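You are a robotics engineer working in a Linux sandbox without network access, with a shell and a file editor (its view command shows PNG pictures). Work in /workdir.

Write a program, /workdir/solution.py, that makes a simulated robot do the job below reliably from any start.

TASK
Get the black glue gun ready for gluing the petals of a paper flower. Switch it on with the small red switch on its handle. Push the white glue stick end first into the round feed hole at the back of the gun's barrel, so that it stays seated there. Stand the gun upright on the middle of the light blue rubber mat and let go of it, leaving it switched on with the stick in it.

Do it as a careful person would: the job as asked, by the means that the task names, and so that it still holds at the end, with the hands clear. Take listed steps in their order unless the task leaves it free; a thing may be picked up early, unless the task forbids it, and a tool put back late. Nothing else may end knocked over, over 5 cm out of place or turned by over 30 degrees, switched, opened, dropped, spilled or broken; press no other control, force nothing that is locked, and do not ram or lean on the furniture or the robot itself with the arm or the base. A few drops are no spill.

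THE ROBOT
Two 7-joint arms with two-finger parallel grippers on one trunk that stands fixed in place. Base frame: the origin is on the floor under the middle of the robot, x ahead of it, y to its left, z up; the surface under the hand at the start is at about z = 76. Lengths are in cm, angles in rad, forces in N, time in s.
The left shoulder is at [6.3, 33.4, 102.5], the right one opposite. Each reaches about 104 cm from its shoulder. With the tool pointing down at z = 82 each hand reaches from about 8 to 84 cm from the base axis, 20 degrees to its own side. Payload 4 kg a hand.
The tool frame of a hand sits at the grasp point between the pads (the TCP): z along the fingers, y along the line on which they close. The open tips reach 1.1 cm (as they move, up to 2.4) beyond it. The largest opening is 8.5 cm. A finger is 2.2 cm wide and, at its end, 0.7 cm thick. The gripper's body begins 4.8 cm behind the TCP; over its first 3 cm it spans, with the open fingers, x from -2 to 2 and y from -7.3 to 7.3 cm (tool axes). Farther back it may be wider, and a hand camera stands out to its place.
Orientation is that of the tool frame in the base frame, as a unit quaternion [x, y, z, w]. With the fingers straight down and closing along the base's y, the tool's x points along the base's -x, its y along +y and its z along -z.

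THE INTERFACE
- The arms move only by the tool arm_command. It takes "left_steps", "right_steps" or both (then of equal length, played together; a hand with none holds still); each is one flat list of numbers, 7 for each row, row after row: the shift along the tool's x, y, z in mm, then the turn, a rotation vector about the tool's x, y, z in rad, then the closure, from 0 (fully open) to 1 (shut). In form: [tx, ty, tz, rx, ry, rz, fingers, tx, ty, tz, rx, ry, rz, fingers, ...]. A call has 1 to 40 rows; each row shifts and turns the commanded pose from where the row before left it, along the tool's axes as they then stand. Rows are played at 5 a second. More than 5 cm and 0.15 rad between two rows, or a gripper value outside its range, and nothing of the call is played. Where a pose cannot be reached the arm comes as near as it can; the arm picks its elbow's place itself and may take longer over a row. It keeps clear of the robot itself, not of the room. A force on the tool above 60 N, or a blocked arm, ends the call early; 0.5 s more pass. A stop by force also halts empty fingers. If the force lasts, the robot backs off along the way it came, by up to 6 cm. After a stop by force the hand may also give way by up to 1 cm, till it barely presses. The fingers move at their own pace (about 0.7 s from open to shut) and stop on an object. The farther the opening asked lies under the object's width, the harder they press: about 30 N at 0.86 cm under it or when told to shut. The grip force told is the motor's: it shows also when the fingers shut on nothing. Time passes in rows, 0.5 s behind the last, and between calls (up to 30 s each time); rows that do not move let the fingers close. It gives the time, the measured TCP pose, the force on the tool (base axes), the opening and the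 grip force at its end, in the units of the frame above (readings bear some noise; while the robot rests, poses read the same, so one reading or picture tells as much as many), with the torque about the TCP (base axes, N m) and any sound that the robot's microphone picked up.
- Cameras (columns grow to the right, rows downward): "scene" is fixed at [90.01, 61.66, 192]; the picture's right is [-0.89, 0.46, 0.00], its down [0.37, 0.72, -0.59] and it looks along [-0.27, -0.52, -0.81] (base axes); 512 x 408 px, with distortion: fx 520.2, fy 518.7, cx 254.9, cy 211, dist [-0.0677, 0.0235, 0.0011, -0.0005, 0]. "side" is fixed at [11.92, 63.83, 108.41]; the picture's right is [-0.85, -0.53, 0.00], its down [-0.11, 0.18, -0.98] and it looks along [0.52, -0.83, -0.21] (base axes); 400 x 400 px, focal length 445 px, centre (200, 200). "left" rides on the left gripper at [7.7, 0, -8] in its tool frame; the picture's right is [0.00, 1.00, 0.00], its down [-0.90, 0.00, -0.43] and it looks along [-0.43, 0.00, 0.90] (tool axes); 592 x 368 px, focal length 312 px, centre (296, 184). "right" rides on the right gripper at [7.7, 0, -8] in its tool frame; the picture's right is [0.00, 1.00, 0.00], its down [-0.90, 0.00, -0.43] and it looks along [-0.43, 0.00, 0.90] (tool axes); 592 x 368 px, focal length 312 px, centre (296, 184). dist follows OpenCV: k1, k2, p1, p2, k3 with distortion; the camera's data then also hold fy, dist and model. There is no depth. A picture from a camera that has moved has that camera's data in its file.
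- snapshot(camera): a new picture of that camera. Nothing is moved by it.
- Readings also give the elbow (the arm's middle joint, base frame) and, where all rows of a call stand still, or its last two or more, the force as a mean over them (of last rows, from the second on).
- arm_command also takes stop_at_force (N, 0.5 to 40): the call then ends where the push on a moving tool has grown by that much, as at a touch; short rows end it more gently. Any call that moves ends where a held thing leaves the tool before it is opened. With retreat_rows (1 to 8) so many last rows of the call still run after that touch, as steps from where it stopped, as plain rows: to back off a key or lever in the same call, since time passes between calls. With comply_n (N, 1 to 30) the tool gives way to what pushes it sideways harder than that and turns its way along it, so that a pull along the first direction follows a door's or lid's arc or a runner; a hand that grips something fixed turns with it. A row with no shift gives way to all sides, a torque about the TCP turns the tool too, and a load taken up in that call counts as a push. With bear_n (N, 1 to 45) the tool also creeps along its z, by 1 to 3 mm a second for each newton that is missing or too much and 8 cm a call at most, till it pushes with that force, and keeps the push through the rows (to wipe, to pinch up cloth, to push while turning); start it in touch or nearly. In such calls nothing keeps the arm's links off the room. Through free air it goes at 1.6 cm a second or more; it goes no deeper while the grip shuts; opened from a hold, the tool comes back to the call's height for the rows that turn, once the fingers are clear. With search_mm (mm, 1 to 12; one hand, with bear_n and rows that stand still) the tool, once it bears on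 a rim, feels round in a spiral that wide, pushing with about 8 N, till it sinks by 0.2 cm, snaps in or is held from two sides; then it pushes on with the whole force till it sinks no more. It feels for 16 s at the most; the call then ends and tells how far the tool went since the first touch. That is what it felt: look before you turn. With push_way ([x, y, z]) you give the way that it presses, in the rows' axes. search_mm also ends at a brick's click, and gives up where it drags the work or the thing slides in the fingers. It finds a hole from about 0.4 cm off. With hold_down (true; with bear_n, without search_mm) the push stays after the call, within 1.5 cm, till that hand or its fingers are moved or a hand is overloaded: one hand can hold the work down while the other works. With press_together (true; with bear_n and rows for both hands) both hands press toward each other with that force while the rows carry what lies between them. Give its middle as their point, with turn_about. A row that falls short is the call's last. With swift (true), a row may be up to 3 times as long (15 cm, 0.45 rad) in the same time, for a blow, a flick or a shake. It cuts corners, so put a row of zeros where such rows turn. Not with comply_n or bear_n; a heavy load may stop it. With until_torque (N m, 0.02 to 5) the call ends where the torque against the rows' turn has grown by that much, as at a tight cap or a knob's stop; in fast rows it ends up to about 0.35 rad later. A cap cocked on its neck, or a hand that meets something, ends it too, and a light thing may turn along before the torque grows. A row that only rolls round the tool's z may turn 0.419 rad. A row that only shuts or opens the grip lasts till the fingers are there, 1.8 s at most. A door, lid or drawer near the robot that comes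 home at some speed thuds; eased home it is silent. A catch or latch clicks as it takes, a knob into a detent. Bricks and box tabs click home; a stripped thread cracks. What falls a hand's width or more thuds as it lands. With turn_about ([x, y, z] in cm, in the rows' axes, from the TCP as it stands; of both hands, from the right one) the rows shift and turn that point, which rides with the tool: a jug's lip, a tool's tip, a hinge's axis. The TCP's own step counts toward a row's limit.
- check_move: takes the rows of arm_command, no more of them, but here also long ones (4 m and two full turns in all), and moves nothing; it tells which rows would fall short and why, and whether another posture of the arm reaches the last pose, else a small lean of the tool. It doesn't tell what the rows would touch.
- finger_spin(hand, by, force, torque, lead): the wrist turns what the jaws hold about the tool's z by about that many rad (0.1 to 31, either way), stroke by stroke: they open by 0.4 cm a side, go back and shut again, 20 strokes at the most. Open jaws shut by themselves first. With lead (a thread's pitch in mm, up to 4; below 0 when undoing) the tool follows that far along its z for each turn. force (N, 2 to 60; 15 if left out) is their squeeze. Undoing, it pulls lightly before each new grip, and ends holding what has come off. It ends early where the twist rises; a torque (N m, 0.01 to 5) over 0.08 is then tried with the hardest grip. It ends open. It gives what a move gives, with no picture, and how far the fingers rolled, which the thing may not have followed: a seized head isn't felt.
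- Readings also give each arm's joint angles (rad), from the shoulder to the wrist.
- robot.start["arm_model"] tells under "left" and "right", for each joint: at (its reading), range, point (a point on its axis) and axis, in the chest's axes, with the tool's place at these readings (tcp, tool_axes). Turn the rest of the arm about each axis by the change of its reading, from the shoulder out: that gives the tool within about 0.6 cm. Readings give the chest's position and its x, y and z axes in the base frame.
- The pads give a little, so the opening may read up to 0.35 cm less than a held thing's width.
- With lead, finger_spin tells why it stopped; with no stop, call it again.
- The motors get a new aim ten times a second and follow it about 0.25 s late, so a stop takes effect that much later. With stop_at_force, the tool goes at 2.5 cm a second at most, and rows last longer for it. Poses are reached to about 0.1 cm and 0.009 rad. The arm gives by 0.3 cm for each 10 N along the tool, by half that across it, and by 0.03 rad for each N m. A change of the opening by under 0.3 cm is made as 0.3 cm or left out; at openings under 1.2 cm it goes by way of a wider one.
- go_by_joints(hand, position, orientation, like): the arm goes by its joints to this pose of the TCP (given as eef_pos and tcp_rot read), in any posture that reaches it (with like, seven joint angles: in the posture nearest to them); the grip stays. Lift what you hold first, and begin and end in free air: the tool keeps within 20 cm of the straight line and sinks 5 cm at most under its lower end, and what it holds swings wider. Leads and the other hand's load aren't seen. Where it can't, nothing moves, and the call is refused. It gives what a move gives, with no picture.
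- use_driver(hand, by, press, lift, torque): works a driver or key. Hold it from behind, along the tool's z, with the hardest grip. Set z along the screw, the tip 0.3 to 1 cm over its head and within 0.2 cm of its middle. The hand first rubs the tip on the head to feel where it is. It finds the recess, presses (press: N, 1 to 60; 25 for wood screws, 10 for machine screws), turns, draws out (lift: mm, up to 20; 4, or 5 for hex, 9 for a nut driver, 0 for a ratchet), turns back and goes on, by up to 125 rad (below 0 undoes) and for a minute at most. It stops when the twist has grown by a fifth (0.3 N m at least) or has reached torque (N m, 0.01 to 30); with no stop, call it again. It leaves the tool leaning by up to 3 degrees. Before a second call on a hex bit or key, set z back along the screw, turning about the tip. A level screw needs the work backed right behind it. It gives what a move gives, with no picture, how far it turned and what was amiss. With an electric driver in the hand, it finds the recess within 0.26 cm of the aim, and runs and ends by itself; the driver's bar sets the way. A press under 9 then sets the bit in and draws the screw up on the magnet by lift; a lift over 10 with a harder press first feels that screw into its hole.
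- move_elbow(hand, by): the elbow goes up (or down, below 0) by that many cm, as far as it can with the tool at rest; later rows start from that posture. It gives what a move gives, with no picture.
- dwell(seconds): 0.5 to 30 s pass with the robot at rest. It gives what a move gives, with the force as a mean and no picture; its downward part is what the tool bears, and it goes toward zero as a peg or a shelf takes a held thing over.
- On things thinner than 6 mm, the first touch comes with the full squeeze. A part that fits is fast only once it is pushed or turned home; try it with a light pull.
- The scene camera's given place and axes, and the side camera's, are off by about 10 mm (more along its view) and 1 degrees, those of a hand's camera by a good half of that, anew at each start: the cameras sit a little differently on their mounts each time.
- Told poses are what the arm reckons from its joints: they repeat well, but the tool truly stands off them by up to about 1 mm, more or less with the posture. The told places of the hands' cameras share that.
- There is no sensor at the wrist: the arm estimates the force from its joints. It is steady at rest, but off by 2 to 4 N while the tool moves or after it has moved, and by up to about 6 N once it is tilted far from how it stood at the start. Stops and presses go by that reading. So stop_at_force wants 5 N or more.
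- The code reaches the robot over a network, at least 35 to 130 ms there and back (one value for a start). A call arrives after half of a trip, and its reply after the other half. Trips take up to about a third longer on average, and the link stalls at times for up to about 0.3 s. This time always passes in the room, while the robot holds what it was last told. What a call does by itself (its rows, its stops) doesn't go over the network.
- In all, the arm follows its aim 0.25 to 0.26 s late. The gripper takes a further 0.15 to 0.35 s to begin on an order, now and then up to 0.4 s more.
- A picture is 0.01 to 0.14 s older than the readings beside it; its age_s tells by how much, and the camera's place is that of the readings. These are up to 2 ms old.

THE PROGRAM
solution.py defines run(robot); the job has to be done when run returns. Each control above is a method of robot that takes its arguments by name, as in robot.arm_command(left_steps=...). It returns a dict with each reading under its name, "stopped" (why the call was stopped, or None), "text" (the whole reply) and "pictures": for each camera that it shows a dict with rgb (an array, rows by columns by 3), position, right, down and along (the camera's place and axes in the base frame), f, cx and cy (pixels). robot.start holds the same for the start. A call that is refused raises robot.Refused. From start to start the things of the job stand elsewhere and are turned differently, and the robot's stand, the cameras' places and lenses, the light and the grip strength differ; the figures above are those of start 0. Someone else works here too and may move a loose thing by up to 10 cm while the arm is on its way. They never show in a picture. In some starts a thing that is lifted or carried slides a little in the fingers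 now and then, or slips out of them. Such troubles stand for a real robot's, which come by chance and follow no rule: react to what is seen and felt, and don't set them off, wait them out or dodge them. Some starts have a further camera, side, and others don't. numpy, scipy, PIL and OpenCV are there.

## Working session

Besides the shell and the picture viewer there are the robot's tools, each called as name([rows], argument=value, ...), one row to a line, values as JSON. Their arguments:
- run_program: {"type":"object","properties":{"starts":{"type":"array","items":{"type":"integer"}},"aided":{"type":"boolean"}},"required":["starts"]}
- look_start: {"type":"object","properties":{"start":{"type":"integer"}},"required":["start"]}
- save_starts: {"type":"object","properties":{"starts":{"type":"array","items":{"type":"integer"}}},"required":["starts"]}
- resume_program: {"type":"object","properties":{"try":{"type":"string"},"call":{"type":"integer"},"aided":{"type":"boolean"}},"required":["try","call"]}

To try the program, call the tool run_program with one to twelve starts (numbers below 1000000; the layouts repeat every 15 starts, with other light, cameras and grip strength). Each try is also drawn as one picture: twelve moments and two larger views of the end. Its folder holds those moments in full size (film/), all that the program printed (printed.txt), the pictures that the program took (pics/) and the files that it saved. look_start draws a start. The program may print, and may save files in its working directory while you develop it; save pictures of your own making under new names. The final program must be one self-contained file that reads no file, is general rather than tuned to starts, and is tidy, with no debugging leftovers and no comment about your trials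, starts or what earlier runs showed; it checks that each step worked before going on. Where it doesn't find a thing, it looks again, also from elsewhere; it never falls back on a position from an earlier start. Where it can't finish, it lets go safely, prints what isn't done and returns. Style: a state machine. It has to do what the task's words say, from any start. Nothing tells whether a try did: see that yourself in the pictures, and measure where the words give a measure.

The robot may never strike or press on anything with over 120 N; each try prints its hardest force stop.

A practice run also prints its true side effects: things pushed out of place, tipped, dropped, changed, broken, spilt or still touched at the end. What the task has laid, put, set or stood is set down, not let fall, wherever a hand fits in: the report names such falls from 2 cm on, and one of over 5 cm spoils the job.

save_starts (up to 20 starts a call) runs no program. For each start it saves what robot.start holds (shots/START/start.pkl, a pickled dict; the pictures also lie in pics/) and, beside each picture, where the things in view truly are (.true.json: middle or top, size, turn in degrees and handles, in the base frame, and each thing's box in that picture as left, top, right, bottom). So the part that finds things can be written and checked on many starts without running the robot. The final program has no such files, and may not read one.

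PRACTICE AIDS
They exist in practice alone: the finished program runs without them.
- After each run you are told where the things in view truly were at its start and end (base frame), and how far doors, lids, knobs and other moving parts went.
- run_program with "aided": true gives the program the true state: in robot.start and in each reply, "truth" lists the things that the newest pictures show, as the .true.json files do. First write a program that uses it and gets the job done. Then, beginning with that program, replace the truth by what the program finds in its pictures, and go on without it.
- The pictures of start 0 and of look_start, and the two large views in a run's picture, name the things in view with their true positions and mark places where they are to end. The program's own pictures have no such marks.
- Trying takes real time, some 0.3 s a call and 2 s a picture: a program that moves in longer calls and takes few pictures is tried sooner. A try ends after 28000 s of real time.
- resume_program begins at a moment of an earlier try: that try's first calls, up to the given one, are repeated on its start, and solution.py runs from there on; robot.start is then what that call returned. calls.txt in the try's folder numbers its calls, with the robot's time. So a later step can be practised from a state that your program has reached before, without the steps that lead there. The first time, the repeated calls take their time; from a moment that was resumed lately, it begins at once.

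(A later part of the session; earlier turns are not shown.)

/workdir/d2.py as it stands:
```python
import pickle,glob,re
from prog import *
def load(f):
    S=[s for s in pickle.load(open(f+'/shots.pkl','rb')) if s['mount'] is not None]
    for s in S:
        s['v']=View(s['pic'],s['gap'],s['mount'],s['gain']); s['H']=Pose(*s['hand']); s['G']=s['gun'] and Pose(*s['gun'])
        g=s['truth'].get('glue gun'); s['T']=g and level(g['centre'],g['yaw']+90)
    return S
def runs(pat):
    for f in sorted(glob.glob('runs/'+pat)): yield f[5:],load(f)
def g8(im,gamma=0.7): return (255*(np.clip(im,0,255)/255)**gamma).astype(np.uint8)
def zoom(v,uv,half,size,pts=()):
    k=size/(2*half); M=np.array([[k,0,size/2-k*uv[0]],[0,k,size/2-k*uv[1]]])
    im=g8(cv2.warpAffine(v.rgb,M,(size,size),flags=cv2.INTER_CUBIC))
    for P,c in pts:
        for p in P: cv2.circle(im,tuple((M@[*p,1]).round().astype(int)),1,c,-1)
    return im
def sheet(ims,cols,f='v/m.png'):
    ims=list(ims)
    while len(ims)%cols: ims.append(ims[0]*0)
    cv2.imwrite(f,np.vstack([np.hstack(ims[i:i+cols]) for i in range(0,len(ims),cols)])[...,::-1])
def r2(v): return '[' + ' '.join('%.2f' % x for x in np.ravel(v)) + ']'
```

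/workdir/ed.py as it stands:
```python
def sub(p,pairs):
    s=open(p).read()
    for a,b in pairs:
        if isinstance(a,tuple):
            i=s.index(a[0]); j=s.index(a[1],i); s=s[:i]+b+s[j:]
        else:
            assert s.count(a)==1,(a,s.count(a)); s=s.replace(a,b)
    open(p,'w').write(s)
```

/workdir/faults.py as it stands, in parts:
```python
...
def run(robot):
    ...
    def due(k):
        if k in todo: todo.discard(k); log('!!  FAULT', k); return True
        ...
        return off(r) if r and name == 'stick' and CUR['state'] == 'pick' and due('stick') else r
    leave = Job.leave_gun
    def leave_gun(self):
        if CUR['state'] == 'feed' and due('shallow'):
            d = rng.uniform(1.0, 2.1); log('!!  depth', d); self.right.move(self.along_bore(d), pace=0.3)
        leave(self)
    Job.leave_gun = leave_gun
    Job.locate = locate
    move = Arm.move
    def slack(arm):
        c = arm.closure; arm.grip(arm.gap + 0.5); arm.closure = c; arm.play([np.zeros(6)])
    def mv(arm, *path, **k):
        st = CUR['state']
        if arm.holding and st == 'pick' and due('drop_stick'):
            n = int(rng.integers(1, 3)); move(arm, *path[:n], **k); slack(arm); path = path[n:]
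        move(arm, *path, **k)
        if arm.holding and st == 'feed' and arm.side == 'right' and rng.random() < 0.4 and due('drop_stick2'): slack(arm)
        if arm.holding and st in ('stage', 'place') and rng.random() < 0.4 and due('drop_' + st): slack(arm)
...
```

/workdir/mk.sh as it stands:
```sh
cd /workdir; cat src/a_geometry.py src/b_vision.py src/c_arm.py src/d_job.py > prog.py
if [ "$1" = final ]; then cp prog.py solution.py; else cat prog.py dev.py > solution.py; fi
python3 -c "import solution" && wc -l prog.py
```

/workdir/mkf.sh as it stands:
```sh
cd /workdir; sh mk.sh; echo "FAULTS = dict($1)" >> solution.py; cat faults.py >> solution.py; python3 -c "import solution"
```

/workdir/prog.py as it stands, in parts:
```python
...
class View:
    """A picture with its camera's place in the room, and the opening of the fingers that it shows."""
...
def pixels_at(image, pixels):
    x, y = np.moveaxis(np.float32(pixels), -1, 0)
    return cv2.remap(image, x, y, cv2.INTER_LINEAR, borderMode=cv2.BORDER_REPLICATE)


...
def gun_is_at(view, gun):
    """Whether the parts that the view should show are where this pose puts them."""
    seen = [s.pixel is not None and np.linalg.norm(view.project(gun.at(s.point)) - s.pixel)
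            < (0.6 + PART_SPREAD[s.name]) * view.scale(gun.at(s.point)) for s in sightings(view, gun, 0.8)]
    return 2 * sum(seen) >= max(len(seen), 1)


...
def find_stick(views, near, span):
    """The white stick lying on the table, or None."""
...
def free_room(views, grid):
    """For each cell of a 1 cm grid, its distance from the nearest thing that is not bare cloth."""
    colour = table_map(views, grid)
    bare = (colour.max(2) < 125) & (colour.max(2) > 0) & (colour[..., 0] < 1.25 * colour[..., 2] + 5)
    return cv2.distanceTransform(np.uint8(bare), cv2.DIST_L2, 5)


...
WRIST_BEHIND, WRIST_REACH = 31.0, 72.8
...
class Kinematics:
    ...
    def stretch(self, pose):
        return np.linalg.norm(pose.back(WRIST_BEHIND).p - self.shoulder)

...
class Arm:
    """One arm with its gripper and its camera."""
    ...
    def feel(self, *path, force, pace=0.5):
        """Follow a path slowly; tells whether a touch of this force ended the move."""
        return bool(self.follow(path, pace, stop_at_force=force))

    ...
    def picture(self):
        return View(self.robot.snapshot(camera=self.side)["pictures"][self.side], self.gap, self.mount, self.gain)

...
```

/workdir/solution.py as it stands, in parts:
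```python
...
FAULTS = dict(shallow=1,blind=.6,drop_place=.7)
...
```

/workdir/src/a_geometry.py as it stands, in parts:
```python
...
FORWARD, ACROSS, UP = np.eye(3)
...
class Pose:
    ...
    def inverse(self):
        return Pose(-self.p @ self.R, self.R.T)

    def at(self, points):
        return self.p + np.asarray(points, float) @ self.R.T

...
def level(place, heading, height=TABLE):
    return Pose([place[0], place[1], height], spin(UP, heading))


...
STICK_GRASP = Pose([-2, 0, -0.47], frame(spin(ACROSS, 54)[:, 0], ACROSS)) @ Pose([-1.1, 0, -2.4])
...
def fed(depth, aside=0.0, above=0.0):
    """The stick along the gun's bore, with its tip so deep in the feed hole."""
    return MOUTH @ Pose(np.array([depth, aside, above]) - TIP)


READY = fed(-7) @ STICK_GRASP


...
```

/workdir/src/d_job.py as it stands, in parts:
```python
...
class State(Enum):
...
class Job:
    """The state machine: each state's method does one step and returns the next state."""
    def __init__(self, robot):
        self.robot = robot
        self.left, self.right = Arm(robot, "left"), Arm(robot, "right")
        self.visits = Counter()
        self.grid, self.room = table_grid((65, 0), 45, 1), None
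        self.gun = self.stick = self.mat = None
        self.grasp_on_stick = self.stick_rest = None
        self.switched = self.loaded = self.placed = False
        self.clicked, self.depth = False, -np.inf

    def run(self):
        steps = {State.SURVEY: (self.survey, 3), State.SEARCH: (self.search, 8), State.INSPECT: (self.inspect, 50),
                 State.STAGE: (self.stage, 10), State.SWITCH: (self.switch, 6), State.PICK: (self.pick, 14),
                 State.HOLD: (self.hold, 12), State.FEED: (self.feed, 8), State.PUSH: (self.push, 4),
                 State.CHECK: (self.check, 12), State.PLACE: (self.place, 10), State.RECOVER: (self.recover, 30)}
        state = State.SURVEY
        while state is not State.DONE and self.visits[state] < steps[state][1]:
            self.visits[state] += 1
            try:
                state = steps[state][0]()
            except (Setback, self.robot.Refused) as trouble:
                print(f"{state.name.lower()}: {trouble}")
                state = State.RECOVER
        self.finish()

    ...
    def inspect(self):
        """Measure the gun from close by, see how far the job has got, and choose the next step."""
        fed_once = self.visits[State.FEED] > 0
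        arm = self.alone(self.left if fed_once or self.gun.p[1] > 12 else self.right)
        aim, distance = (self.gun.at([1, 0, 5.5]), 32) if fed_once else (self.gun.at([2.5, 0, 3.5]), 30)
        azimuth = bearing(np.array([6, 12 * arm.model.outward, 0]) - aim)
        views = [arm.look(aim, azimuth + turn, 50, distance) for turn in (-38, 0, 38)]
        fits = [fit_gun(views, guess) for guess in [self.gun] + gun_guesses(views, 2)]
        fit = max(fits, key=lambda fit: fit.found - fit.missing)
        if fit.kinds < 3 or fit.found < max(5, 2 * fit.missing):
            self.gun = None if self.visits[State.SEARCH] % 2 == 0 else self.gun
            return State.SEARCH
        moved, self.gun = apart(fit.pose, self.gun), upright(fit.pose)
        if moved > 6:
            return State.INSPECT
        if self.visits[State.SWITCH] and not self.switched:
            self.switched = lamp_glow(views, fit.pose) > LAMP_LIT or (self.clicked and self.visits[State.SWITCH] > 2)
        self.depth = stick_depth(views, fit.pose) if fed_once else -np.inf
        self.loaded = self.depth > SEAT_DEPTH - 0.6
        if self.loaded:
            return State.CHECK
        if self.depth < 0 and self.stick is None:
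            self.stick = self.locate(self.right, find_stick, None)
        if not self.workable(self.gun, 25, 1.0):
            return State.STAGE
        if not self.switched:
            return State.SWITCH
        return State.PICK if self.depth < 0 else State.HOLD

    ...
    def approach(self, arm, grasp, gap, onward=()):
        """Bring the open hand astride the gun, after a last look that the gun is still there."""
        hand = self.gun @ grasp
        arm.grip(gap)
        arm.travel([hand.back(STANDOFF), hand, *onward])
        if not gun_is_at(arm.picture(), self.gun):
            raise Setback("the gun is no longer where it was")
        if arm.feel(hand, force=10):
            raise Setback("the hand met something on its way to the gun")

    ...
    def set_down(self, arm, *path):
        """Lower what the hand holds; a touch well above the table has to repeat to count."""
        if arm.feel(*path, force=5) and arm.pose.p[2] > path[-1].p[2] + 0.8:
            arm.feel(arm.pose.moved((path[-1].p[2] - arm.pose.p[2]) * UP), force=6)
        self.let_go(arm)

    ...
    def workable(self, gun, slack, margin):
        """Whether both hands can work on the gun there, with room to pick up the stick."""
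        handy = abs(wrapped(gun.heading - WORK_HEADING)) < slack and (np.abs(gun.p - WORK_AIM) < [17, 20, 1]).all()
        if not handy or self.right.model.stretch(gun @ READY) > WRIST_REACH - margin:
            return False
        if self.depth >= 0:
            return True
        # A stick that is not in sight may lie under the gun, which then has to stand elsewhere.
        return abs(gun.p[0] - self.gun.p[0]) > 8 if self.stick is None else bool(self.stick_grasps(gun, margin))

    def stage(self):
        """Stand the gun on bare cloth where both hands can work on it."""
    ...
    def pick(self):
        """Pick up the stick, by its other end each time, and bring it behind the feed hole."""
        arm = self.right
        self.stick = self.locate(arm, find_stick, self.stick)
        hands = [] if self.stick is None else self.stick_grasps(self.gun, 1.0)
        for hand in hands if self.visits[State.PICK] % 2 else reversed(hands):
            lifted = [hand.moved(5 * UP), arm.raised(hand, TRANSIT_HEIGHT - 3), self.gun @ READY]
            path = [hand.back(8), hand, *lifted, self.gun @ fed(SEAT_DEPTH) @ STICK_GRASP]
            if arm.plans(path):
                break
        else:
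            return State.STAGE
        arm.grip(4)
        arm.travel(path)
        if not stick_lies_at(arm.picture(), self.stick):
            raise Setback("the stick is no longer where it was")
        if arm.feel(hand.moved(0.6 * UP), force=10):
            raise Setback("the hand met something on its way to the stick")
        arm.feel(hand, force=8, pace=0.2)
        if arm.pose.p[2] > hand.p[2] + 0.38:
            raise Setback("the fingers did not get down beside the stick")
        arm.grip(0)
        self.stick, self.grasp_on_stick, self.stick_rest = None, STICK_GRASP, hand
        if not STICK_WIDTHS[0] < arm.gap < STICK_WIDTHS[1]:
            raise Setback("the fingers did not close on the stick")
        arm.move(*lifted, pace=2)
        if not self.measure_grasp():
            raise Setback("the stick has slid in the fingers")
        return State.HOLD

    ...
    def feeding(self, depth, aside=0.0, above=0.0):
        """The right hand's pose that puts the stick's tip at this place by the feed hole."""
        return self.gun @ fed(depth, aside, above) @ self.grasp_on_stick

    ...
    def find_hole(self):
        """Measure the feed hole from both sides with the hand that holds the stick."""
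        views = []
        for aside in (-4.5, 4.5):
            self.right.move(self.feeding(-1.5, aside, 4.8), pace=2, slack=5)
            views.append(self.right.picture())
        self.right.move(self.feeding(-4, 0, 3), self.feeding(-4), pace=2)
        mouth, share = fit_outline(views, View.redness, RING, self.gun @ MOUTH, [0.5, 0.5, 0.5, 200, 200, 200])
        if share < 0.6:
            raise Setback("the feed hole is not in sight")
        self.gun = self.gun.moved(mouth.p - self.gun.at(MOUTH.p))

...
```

```bash
cd /workdir; cat > t3.py <<'E'
from ed import sub
sub('src/a_geometry.py',[
('''READY = fed(-7) @ STICK_GRASP
''','''# Where the held stick waits, and where it is while the camera looks past it at the feed hole.
READY = fed(-7)
HOLE_VIEWS = [fed(-1.5, aside, 4.8) for aside in (-4.5, 4.5)]
''')])
sub('src/d_job.py',[
("        self.gun = self.stick = self.mat = None\n","        self.gun = self.lean = self.stick = self.mat = None\n        self.trouble_spots = []\n"),
('''                state = State.RECOVER
''','''                if state in (State.SWITCH, State.HOLD, State.FEED, State.PUSH):
                    self.trouble_spots.append(self.gun.p)
                state = State.RECOVER
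'''),
('''        if moved > 6:
''','''        self.lean = self.gun.inverse() @ fit.pose
        if moved > 6:
'''),
("gun_is_at(arm.picture(), self.gun)","gun_is_at(arm.picture(), self.gun @ self.lean)"),
("if arm.feel(*path, force=5) and","if arm.feel(*path, force=5, pace=0.2) and"),
("* UP), force=6)","* UP), force=5, pace=0.2)"),
('''        if not handy or self.right.model.stretch(gun @ READY) > WRIST_REACH - margin:
            return False
''','''        stretch = max(self.right.model.stretch(gun @ stick @ STICK_GRASP) for stick in (READY, *HOLE_VIEWS))
        setbacks = sum(np.linalg.norm(spot - gun.p) < 2 + margin for spot in self.trouble_spots)
        if not handy or stretch > WRIST_REACH - 0.5 * margin or setbacks > 1:
            return False
'''),
("self.gun @ READY]","self.gun @ READY @ STICK_GRASP]"),
('''        for aside in (-4.5, 4.5):
            self.right.move(self.feeding(-1.5, aside, 4.8), pace=2, slack=5)
''','''        for stick in HOLE_VIEWS:
            self.right.move(self.gun @ stick @ self.grasp_on_stick, pace=2, slack=3)
'''),
])
sub('faults.py',[("    move = Arm.move\n","""    depth0 = stick_depth
    globals()['stick_depth'] = lambda v, g: 1.5 if depth0(v, g) > 2 and CUR['job'].visits[State.PLACE] >= FAULTS.get('n', 0) and due('partly') else depth0(v, g)
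    move = Arm.move
""")])
E
python3 t3.py; sh mk.sh; cat > t1.py <<'E'
from d2 import *
st=pickle.load(open('shots/0/start.pkl','rb'))
class R: start=st
for f in sorted(glob.glob('runs/018*'))+['runs/025_start72','runs/025_start74','runs/023_start59','runs/023_start56','runs/023_start52']:
    S=load(f); j=Job(R); V=[s['v'] for s in S if s['state']=='survey'][:12]
    last={s['cam']:s for s in S}
    V=[View(s['pic'],s['gap'],last[s['cam']]['mount'],last[s['cam']]['gain']) for s in S if s['state']=='survey'][:12]
    j.room=free_room(V,j.grid); j.stick=find_stick(V,(65,0),36); s=[s for s in S if s['state']=='stage'][0]; j.gun=s['G']
    got=[]; j.carry=lambda goals,*a: got.append(goals[0][1]); j.stage(); p=got[0]
    fp=p.at(np.linspace(-11*FORWARD,11*FORWARD,12))-j.grid[0,0]
    was=[s for s in S if s['state']=='switch'][0]['G']
    print(f[5:],int(f.split('start')[1])%15,'stick',r2(j.stick.p[:2]),'spot',r2(p.p[:2]),'room %.1f'%pixels_at(j.room,fp[None,:,:2]).min(),'was',r2(was.p[:2]),'stretch %.1f'%max(j.right.model.stretch(p@k@STICK_GRASP) for k in HOLE_VIEWS))
k=j.right.model; print([k.stretch(level(p,h)@HOLE_VIEWS[0]@STICK_GRASP) for p,h in (((63.7,.4),92),((66.47,-11.3),87))])
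E
python3 t1.py
```

```text
1208 prog.py
018_start100 10 stick [70.43 -8.30] spot [54.00 0.00] room 9.0 was [53.90 0.04] stretch 69.2
018_start101 11 stick [70.12 2.00] spot [54.00 0.00] room 9.0 was [53.82 0.48] stretch 69.2
018_start102 12 stick [70.00 -7.90] spot [54.00 0.00] room 9.0 was [54.01 0.21] stretch 69.2
018_start103 13 stick [69.95 1.85] spot [54.00 0.00] room 9.0 was [54.15 -0.22] stretch 69.2
018_start104 14 stick [75.19 -3.00] spot [54.00 0.00] room 9.0 was [53.82 -0.28] stretch 69.2
018_start105 0 stick [60.05 -8.15] spot [52.00 -2.00] room 6.6 was [52.01 -4.09] stretch 66.6
018_start106 1 stick [75.30 -3.20] spot [54.00 0.00] room 7.8 was [54.05 0.10] stretch 69.2
018_start107 2 stick [75.20 2.05] spot [54.00 0.00] room 9.0 was [53.92 0.24] stretch 69.2
018_start108 3 stick [70.10 2.00] spot [54.00 0.00] room 9.0 was [54.02 0.38] stretch 69.2
018_start109 4 stick [60.05 2.00] spot [50.00 -16.00] room 6.0 was [52.01 -11.76] stretch 59.0
018_start110 5 stick [55.00 -12.95] spot [56.00 0.00] room 1.0 was [62.00 -9.76] stretch 70.7
018_start111 6 stick [75.25 -8.00] spot [54.00 0.00] room 10.0 was [54.02 0.05] stretch 69.2
025_start72 12 stick [70.10 -7.90] spot [54.00 0.00] room 9.0 was [53.70 -0.38] stretch 69.2
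025_start74 14 stick [75.10 -3.10] spot [54.00 0.00] room 9.0 was [53.98 -0.44] stretch 69.2
023_start59 14 stick [75.20 -3.00] spot [54.00 0.00] room 9.0 was [54.09 0.01] stretch 69.2
023_start56 11 stick [70.15 2.10] spot [54.00 0.00] room 9.0 was [53.91 3.43] stretch 69.2
023_start52 7 stick [75.20 -3.00] spot [54.00 0.00] room 10.0 was [54.03 0.12] stretch 69.2
[np.float64(77.00602457999591), np.float64(74.65084711069522)]
```

```bash
cd /workdir && ls && cat src/a_geometry.py && cat src/c_arm.py
```

```text
b1.py
cal.pkl
cal4.pkl
crop.py
d2.py
data.py
dev.py
ed.py
ex1.py
ex2.py
ex3.py
ex4.py
ex5.py
ex6.py
ex7.py
ex8.py
ex9.py
faults.py
gi.py
gp.py
kin.py
lamps.pkl
lg.sh
lib0.py
lib1.py
m.py
mk.sh
mkexp.py
mkf.sh
mont.py
off1.py
pics
prog.py
runs
shots
sm.py
solution.py
src
start0
t1.py
t2.py
t3.py
t4.py
t_m.py
tmp1.py
tools_show.py
v
vis0.py
vis1.py
vis2.py
vis3.py
"""Get a glue gun ready: switch it on, push the glue stick in and stand it on its mat.

The gun is first carried to a free spot that both hands reach. There the right hand pinches
the switch and feeds the stick in while the left hand holds the barrel. Everything is found
with the hand cameras, and the gun is inspected after each step to decide on the next one.
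Lengths are in cm and forces in N.
"""
from collections import Counter, namedtuple
from enum import Enum, auto
from functools import partial
from itertools import product

import cv2
import numpy as np
from scipy.optimize import least_squares
from scipy.spatial.transform import Rotation

FORWARD, ACROSS, UP = np.eye(3)
TABLE = 76.0


class Setback(Exception):
    """A step did not go as planned."""


# ---------------------------------------------------------------- geometry

def unit(v):
    v = np.asarray(v, float)
    return v / np.linalg.norm(v, axis=-1, keepdims=True)


def rotmat(vector):
    return cv2.Rodrigues(np.asarray(vector, float))[0]


def rotvec(matrix):
    return cv2.Rodrigues(np.ascontiguousarray(matrix))[0].ravel()


def spin(axis, degrees):
    return rotmat(axis * np.radians(degrees))


def frame(z, y):
    """Axes with the given z, and a y as near the given one as can be."""
    z = unit(z)
    y = unit(y - z * (y @ z))
    return np.column_stack([np.cross(y, z), y, z])


def bearing(v):
    return np.degrees(np.arctan2(v[1], v[0]))


def wrapped(degrees, lowest=-180, period=360):
    return (degrees - lowest) % period + lowest


class Pose:
    """A frame: its origin p and its axes, the columns of R."""

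    def __init__(self, p, R=np.eye(3)):
        self.p, self.R = np.array(p, float), R

    def __matmul__(self, other):
        return Pose(self.at(other.p), self.R @ other.R)

    @property
    def heading(self):
        return bearing(self.R[:, 0])

    def inverse(self):
        return Pose(-self.p @ self.R, self.R.T)

    def at(self, points):
        return self.p + np.asarray(points, float) @ self.R.T

    def local(self, points):
        return (points - self.p) @ self.R

    def moved(self, shift):
        return Pose(self.p + shift, self.R)

    def back(self, distance):
        return self.moved(-distance * self.R[:, 2])

    def nudged(self, x):
        """This pose shifted by x[:3] and turned by x[3:], both in its own axes."""
        return self @ Pose(x[:3], rotmat(x[3:]))

    def steps_to(self, goal, length, angle):
        turn = rotvec(self.R.T @ goal.R)
        count = int(max(np.linalg.norm(goal.p - self.p) / length, np.linalg.norm(turn) / angle)) + 1
        return [Pose(self.p + (goal.p - self.p) * t, self.R @ rotmat(turn * t))
                for t in np.arange(1, count + 1) / count]


def level(place, heading, height=TABLE):
    return Pose([place[0], place[1], height], spin(UP, heading))


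def circle(centre, axis, radius, count):
    t = np.linspace(0, 2 * np.pi, count, endpoint=False)[:, None]
    return centre + radius * (np.cos(t) * ACROSS + np.sin(t) * np.cross(axis, ACROSS))


def plate(corners, sides, count):
    """Points on the two faces of a four-cornered plate whose corners are (forward, up)."""
    a, b, c, d = np.array(corners, float)
    flat = np.linspace(np.linspace(a, b, count), np.linspace(d, c, count), count).reshape(-1, 2)
    return np.concatenate([np.insert(flat, 1, side, axis=1) for side in sides])


# ---------------------------------------------------------------- the things

# The gun's frame lies on the table under its middle: x toward the nozzle, y to its left, z up.
MOUTH = Pose([0.45, 0, 10.7], spin(ACROSS, 43.5))
BORE = MOUTH.R[:, 0]
SEAT_DEPTH = 2.85
LAMP = np.array([-5.7, 1.6, 2.75])
RING = circle(0.17 * FORWARD, FORWARD, 0.76, 32)
WARM_PARTS = {
    "ring": MOUTH.at(circle(0.17 * FORWARD, FORWARD, 0.72, 24)),
    "nozzle": MOUTH.at(np.concatenate([circle(k * FORWARD, FORWARD, radius, 8) for k, radius in
                                       ((12.8, 0.68), (13.4, 0.58), (14.0, 0.48), (14.6, 0.38))])),
    "rocker": plate([(-4.55, 2.9), (-3.2, 3.7), (-3.65, 4.5), (-5.0, 3.7)], (1.6, 1.85), 3),
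    "trigger": plate([(-0.4, 1.15), (0.05, 0.8), (3.5, 4.3), (1.4, 5.25)], (-0.4, 0.4), 7),
    "window": plate([(1.9, 8.2), (2.7, 8.0), (4.9, 7.6), (4.0, 6.3)], (-0.5, 0.5), 3),
}
PART_SPREAD = {"ring": 0.05, "nozzle": 0.06, "rocker": 0.07, "trigger": 0.15, "window": 0.4}

# Balls (x, y, z, radius) that fill the gun's body and a hand.
BODY = np.concatenate([np.linspace([-6.5, 0, 2.4, 1.5], [1.6, 0, 6.6, 1.5], 10),
                       np.linspace([0.9, 0, 8.9, 1.5], [7.3, 0, 3.4, 1.5], 9),
                       np.linspace([2.0, 0, 10.2, 1.5], [7.8, 0, 4.0, 1.5], 9),
                       np.linspace([8.0, 0, 3.5, 1.45], [8.75, 0, 2.8, 1.15], 3)])
HAND = np.array([[0, 0, 0, 3.2], [0, -4.5, -5.5, 3], [0, 4.5, -5.5, 3], [8, -2.5, -10, 2.5], [8, 2.5, -10, 2.5],
                 [0, 0, -11, 5.5], [4, 0, -15, 5], [0, 0, -21, 5.5]])

# The stick's frame lies in its middle, with x toward the end that goes into the gun.
STICK_LENGTH, STICK_RADIUS = 10.0, 0.55
TIP = STICK_LENGTH / 2 * FORWARD
STICK = np.concatenate([circle(end, FORWARD, STICK_RADIUS, 32) for end in (-TIP, TIP)])
STICK_OUTSIDE = STICK - (STICK[:, :1] > 0) * (SEAT_DEPTH + 1) * FORWARD
MAT_SIZE, MAT_THICKNESS = np.array([12.0, 10.0]), 0.2


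def grasp_at(forward, up, slope, roll, short=0.5):
    """The hand astride a point of the gun, its fingers sloping down toward the nozzle."""
    return Pose([forward, 0, up], frame(spin(ACROSS, slope)[:, 0], roll * ACROSS)).back(short)


HANDLE_GRASPS = [grasp_at(-1.7, 5.15, slope, roll) for roll in (-1, 1) for slope in (60, 50, 70, 40)]
BARREL_GRASPS = [grasp_at(5.9, 5.7, slope, roll) for roll in (-1, 1) for slope in (130, 120, 140, 110)]
# One pad on the raised end of the rocker, the other on the far side of the handle.
PINCHES = [grasp_at(-5.3 + 0.87 * k, 2.98 + 0.5 * k, 60, -1, 1.2) for k in (0.15, 0.45, -0.15, 0.7)]
# The pads' corners hold the stick behind its middle, so that the camera looks along it.
STICK_GRASP = Pose([-2, 0, -0.47], frame(spin(ACROSS, 54)[:, 0], ACROSS)) @ Pose([-1.1, 0, -2.4])
# The shut fingertips on the outer end of a stick that sags in the feed hole.
ON_STICK_END = Pose(-TIP - 0.8 * UP, frame(FORWARD, ACROSS)).back(2.4)


def fed(depth, aside=0.0, above=0.0):
    """The stick along the gun's bore, with its tip so deep in the feed hole."""
    return MOUTH @ Pose(np.array([depth, aside, above]) - TIP)


# Where the held stick waits, and where it is while the camera looks past it at the feed hole.
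READY = fed(-7)
HOLE_VIEWS = [fed(-1.5, aside, 4.8) for aside in (-4.5, 4.5)]


def clearance(hand, gun):
    gaps = np.linalg.norm(hand.at(HAND[:, :3])[:, None] - gun.at(BODY[:, :3]), axis=-1)
    return (gaps - HAND[:, 3:] - BODY[:, 3]).min()


# ---------------------------------------------------------------- the arms

OPEN = 8.5
# The camera's place on the hand, and its line of sight through the part of the picture that the fingers leave free.
SIGHT = Pose([7.7, 0, -8], frame([-0.28, 0, 0.96], ACROSS))
WRIST_BEHIND, WRIST_REACH = 31.0, 72.8
LOOK_HEIGHT, TRANSIT_HEIGHT, SWING_HEIGHT = TABLE + 19, TABLE + 23, TABLE + 31

Plan = namedtuple("Plan", "cost posture")


class Kinematics:
    """A model of one arm, to choose grasps and postures that it can follow."""

    def __init__(self, start, side):
        model = start["arm_model"][side]
        chest = Pose(start["chest position"], np.array(start["chest axes"]).T)
        self.outward = 1 if side == "left" else -1
        self.zero, self.limits = np.array(model["at"]), np.array(model["range"])
        self.points, self.axes = chest.at(model["point"]), unit(model["axis"] @ chest.R.T)
        self.tool = chest @ Pose(model["tcp"], Rotation.from_matrix(np.array(model["tool_axes"]).T).as_matrix())
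        self.shoulder = self.points[1]

    def forward(self, joints):
        """The tool's pose, and a point on and the direction of each joint's axis."""
        p, R, points, axes = np.zeros(3), np.eye(3), np.empty((7, 3)), np.empty((7, 3))
        for i in range(7):
            points[i], axes[i] = R @ self.points[i] + p, R @ self.axes[i]
            R = R @ rotmat(self.axes[i] * (joints[i] - self.zero[i]))
            p = points[i] - R @ self.points[i]
        return Pose(p, R) @ self.tool, points, axes

    def solve(self, goal, joints, rounds):
        low, high = self.limits[:, 0] + 0.1, self.limits[:, 1] - 0.1
        low[3] = 0.3
        for _ in range(rounds):
            tool, points, axes = self.forward(joints)
            error = np.r_[(goal.p - tool.p) / 30, rotvec(goal.R @ tool.R.T)]
            if np.linalg.norm(error) < 3e-3:
                return joints
            jacobian = np.vstack([np.cross(axes, tool.p - points).T / 30, axes.T])
            change = jacobian.T @ np.linalg.solve(jacobian @ jacobian.T + 0.003 * np.eye(6), error)
            joints = np.clip(joints + change * min(1, 0.4 / np.abs(change).max()), low, high)
        return None

    def strain(self, joints):
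        """Grows near a joint's limit, a stretched arm, a straight wrist and a low or inward elbow."""
        room = np.minimum(joints - self.limits[:, 0], self.limits[:, 1] - joints)
        elbow = self.forward(joints)[1][3]
        return (4 * (np.maximum(0, 0.6 - room) ** 2).sum() + 4 * max(0, 0.8 - joints[3]) ** 2
                + max(0, 0.3 - abs(joints[5])) + max(0, 120 - elbow[2]) / 30 + max(0, 20 - self.outward * elbow[1]) / 20)

    def worst_strain(self, joints, path):
        worst, pose = self.strain(joints), self.forward(joints)[0]
        for goal in path:
            for step in pose.steps_to(goal, 6, 0.25):
                after = self.solve(step, joints, 10)
                if after is None or np.abs(after - joints).max() > 0.7:
                    return np.inf
                joints, worst = after, max(worst, self.strain(after))
            pose = goal
        return worst

    def stretch(self, pose):
        return np.linalg.norm(pose.back(WRIST_BEHIND).p - self.shoulder)

    def plans(self, path, joints):
        """The ways to follow a path, the easiest first: from the present posture (None) or from a new one."""
        if any(self.stretch(pose) > WRIST_REACH for pose in path):
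            return []
        plans = [Plan(self.worst_strain(joints, path), None)]
        for wrist, roll in product(((0, 1.3), (2.2, -1.3), (-2.2, -1.3)), (2, 0, -2)):
            if min(plan.cost for plan in plans) < 0.7:
                break
            posture = self.solve(path[0], np.array([0, 0.6, -0.8, 1.4, *wrist, roll]), 40)
            if posture is not None:
                cost = self.worst_strain(posture, path[1:]) + 0.4 + 0.04 * np.abs(posture - joints).sum()
                plans.append(Plan(cost, posture))
        return sorted((plan for plan in plans if plan.cost < np.inf), key=lambda plan: plan.cost)


class Arm:
    """One arm with its gripper and its camera."""

    def __init__(self, robot, side):
        self.robot, self.side, self.reply = robot, side, robot.start
        self.model = Kinematics(robot.start, side)
        self.closure, self.lift, self.parked = 0.0, 0.0, False
        self.mount, self.gain = np.zeros(6), np.ones(3)

    @property
    def pose(self):
        return Pose(self.reply[self.side + "_eef_pos"], Rotation.from_quat(self.reply[self.side + "_tcp_rot"]).as_matrix())

    @property
    def joints(self):
        return np.array(self.reply[self.side + "_joint angles"])

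    @property
    def gap(self):
        return self.reply[self.side + "_finger_gap"]

    @property
    def support(self):
        """The upward force on the tool."""
        return self.reply[self.side + "_ft_force"][2]

    @property
    def holding(self):
        return self.closure == 1 and self.gap > 0.5

    def play(self, rows, **options):
        """Send rows, as many at a time as a call takes; returns why the arm stopped, if it did."""
        for first in range(0, len(rows), 40):
            steps = [float(value) for row in rows[first:first + 40] for value in (*row, self.closure)]
            self.reply = self.robot.arm_command(**{self.side + "_steps": steps}, **options)
            if self.reply["stopped"]:
                break
        return self.reply["stopped"]

    def follow(self, path, pace, slack=1.5, **options):
        """Follow a path by so many cm a row, to within the slack; returns why the arm stopped, if it did."""
        rows, pose, self.parked = [], self.pose, False
        for goal in path:
            for step in pose.steps_to(goal, pace, 0.045 + 0.022 * pace):
                rows.append([*10 * pose.local(step.p), *rotvec(pose.R.T @ step.R)])
                pose = step
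        stopped = self.play(rows, **options)
        if not stopped and np.linalg.norm(self.pose.p - pose.p) > slack:
            raise Setback(f"the {self.side} arm fell short")
        return stopped

    def move(self, *path, pace=4.0, **options):
        """Follow a path through free air."""
        stopped = self.follow(path, pace, **options)
        if stopped:
            raise Setback(f"the {self.side} arm stopped: {stopped}")

    def feel(self, *path, force, pace=0.5):
        """Follow a path slowly; tells whether a touch of this force ended the move."""
        return bool(self.follow(path, pace, stop_at_force=force))

    def grip(self, gap):
        self.closure = 1 - gap / OPEN
        self.play([np.zeros(6)])

    def raised(self, pose, height, reach=WRIST_REACH - 2):
        """A pose lifted to at least this height, and drawn toward the shoulder if that is too far."""
        pose = pose.moved(max(0, height - pose.p[2]) * UP)
        inward = unit((self.model.shoulder - pose.back(WRIST_BEHIND).p) * [1, 1, 0])
        return next((pose.moved(k * inward) for k in range(30) if self.model.stretch(pose.moved(k * inward)) < reach), pose)

    def plans(self, path):
        return self.model.plans([self.raised(path[0], TRANSIT_HEIGHT)] + path, self.joints)

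    def swing(self, over, posture):
        """Change the posture high above the work; tells whether the arm found a way."""
        self.move(self.raised(self.pose, SWING_HEIGHT, WRIST_REACH - 5))
        high = self.raised(over, SWING_HEIGHT, WRIST_REACH - 5)
        try:
            self.reply = self.robot.go_by_joints(hand=self.side, position=high.p.tolist(), like=posture.tolist(),
                                                 orientation=Rotation.from_matrix(high.R).as_quat().tolist())
        except self.robot.Refused:
            return False
        return True

    def travel(self, path, **options):
        """Go over the work to a path's first pose, in a posture from which the rest can be followed."""
        if not any(plan.posture is None or self.swing(path[0], plan.posture) for plan in self.plans(path)):
            raise Setback(f"the {self.side} arm cannot reach")
        self.move(self.raised(self.pose, TRANSIT_HEIGHT), self.raised(path[0], TRANSIT_HEIGHT), path[0], **options)

    def park(self):
        if not self.parked:
            aside = Pose([38, 40 * self.model.outward, 108], frame(-UP, self.pose.R[:, 1]))
            self.move(self.raised(self.pose, TRANSIT_HEIGHT), aside, slack=12)
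            self.parked = True

    def picture(self):
        return View(self.robot.snapshot(camera=self.side)["pictures"][self.side], self.gap, self.mount, self.gain)

    def look(self, aim, azimuth, elevation, distance, roll=0):
        """A picture of a point from a direction; from farther off where the arm cannot get so near."""
        toward_eye = spin(UP, azimuth) @ spin(ACROSS, -elevation) @ FORWARD
        axes = frame(-toward_eye, spin(UP, roll) @ ACROSS)
        eye = self.raised(Pose(aim + distance * toward_eye, axes) @ SIGHT.inverse(), LOOK_HEIGHT).at(SIGHT.p)
        self.closure = 0.0
        self.travel([self.raised(Pose(eye, frame(aim - eye, axes[:, 1])) @ SIGHT.inverse(), LOOK_HEIGHT)], slack=10)
        return self.picture()
```

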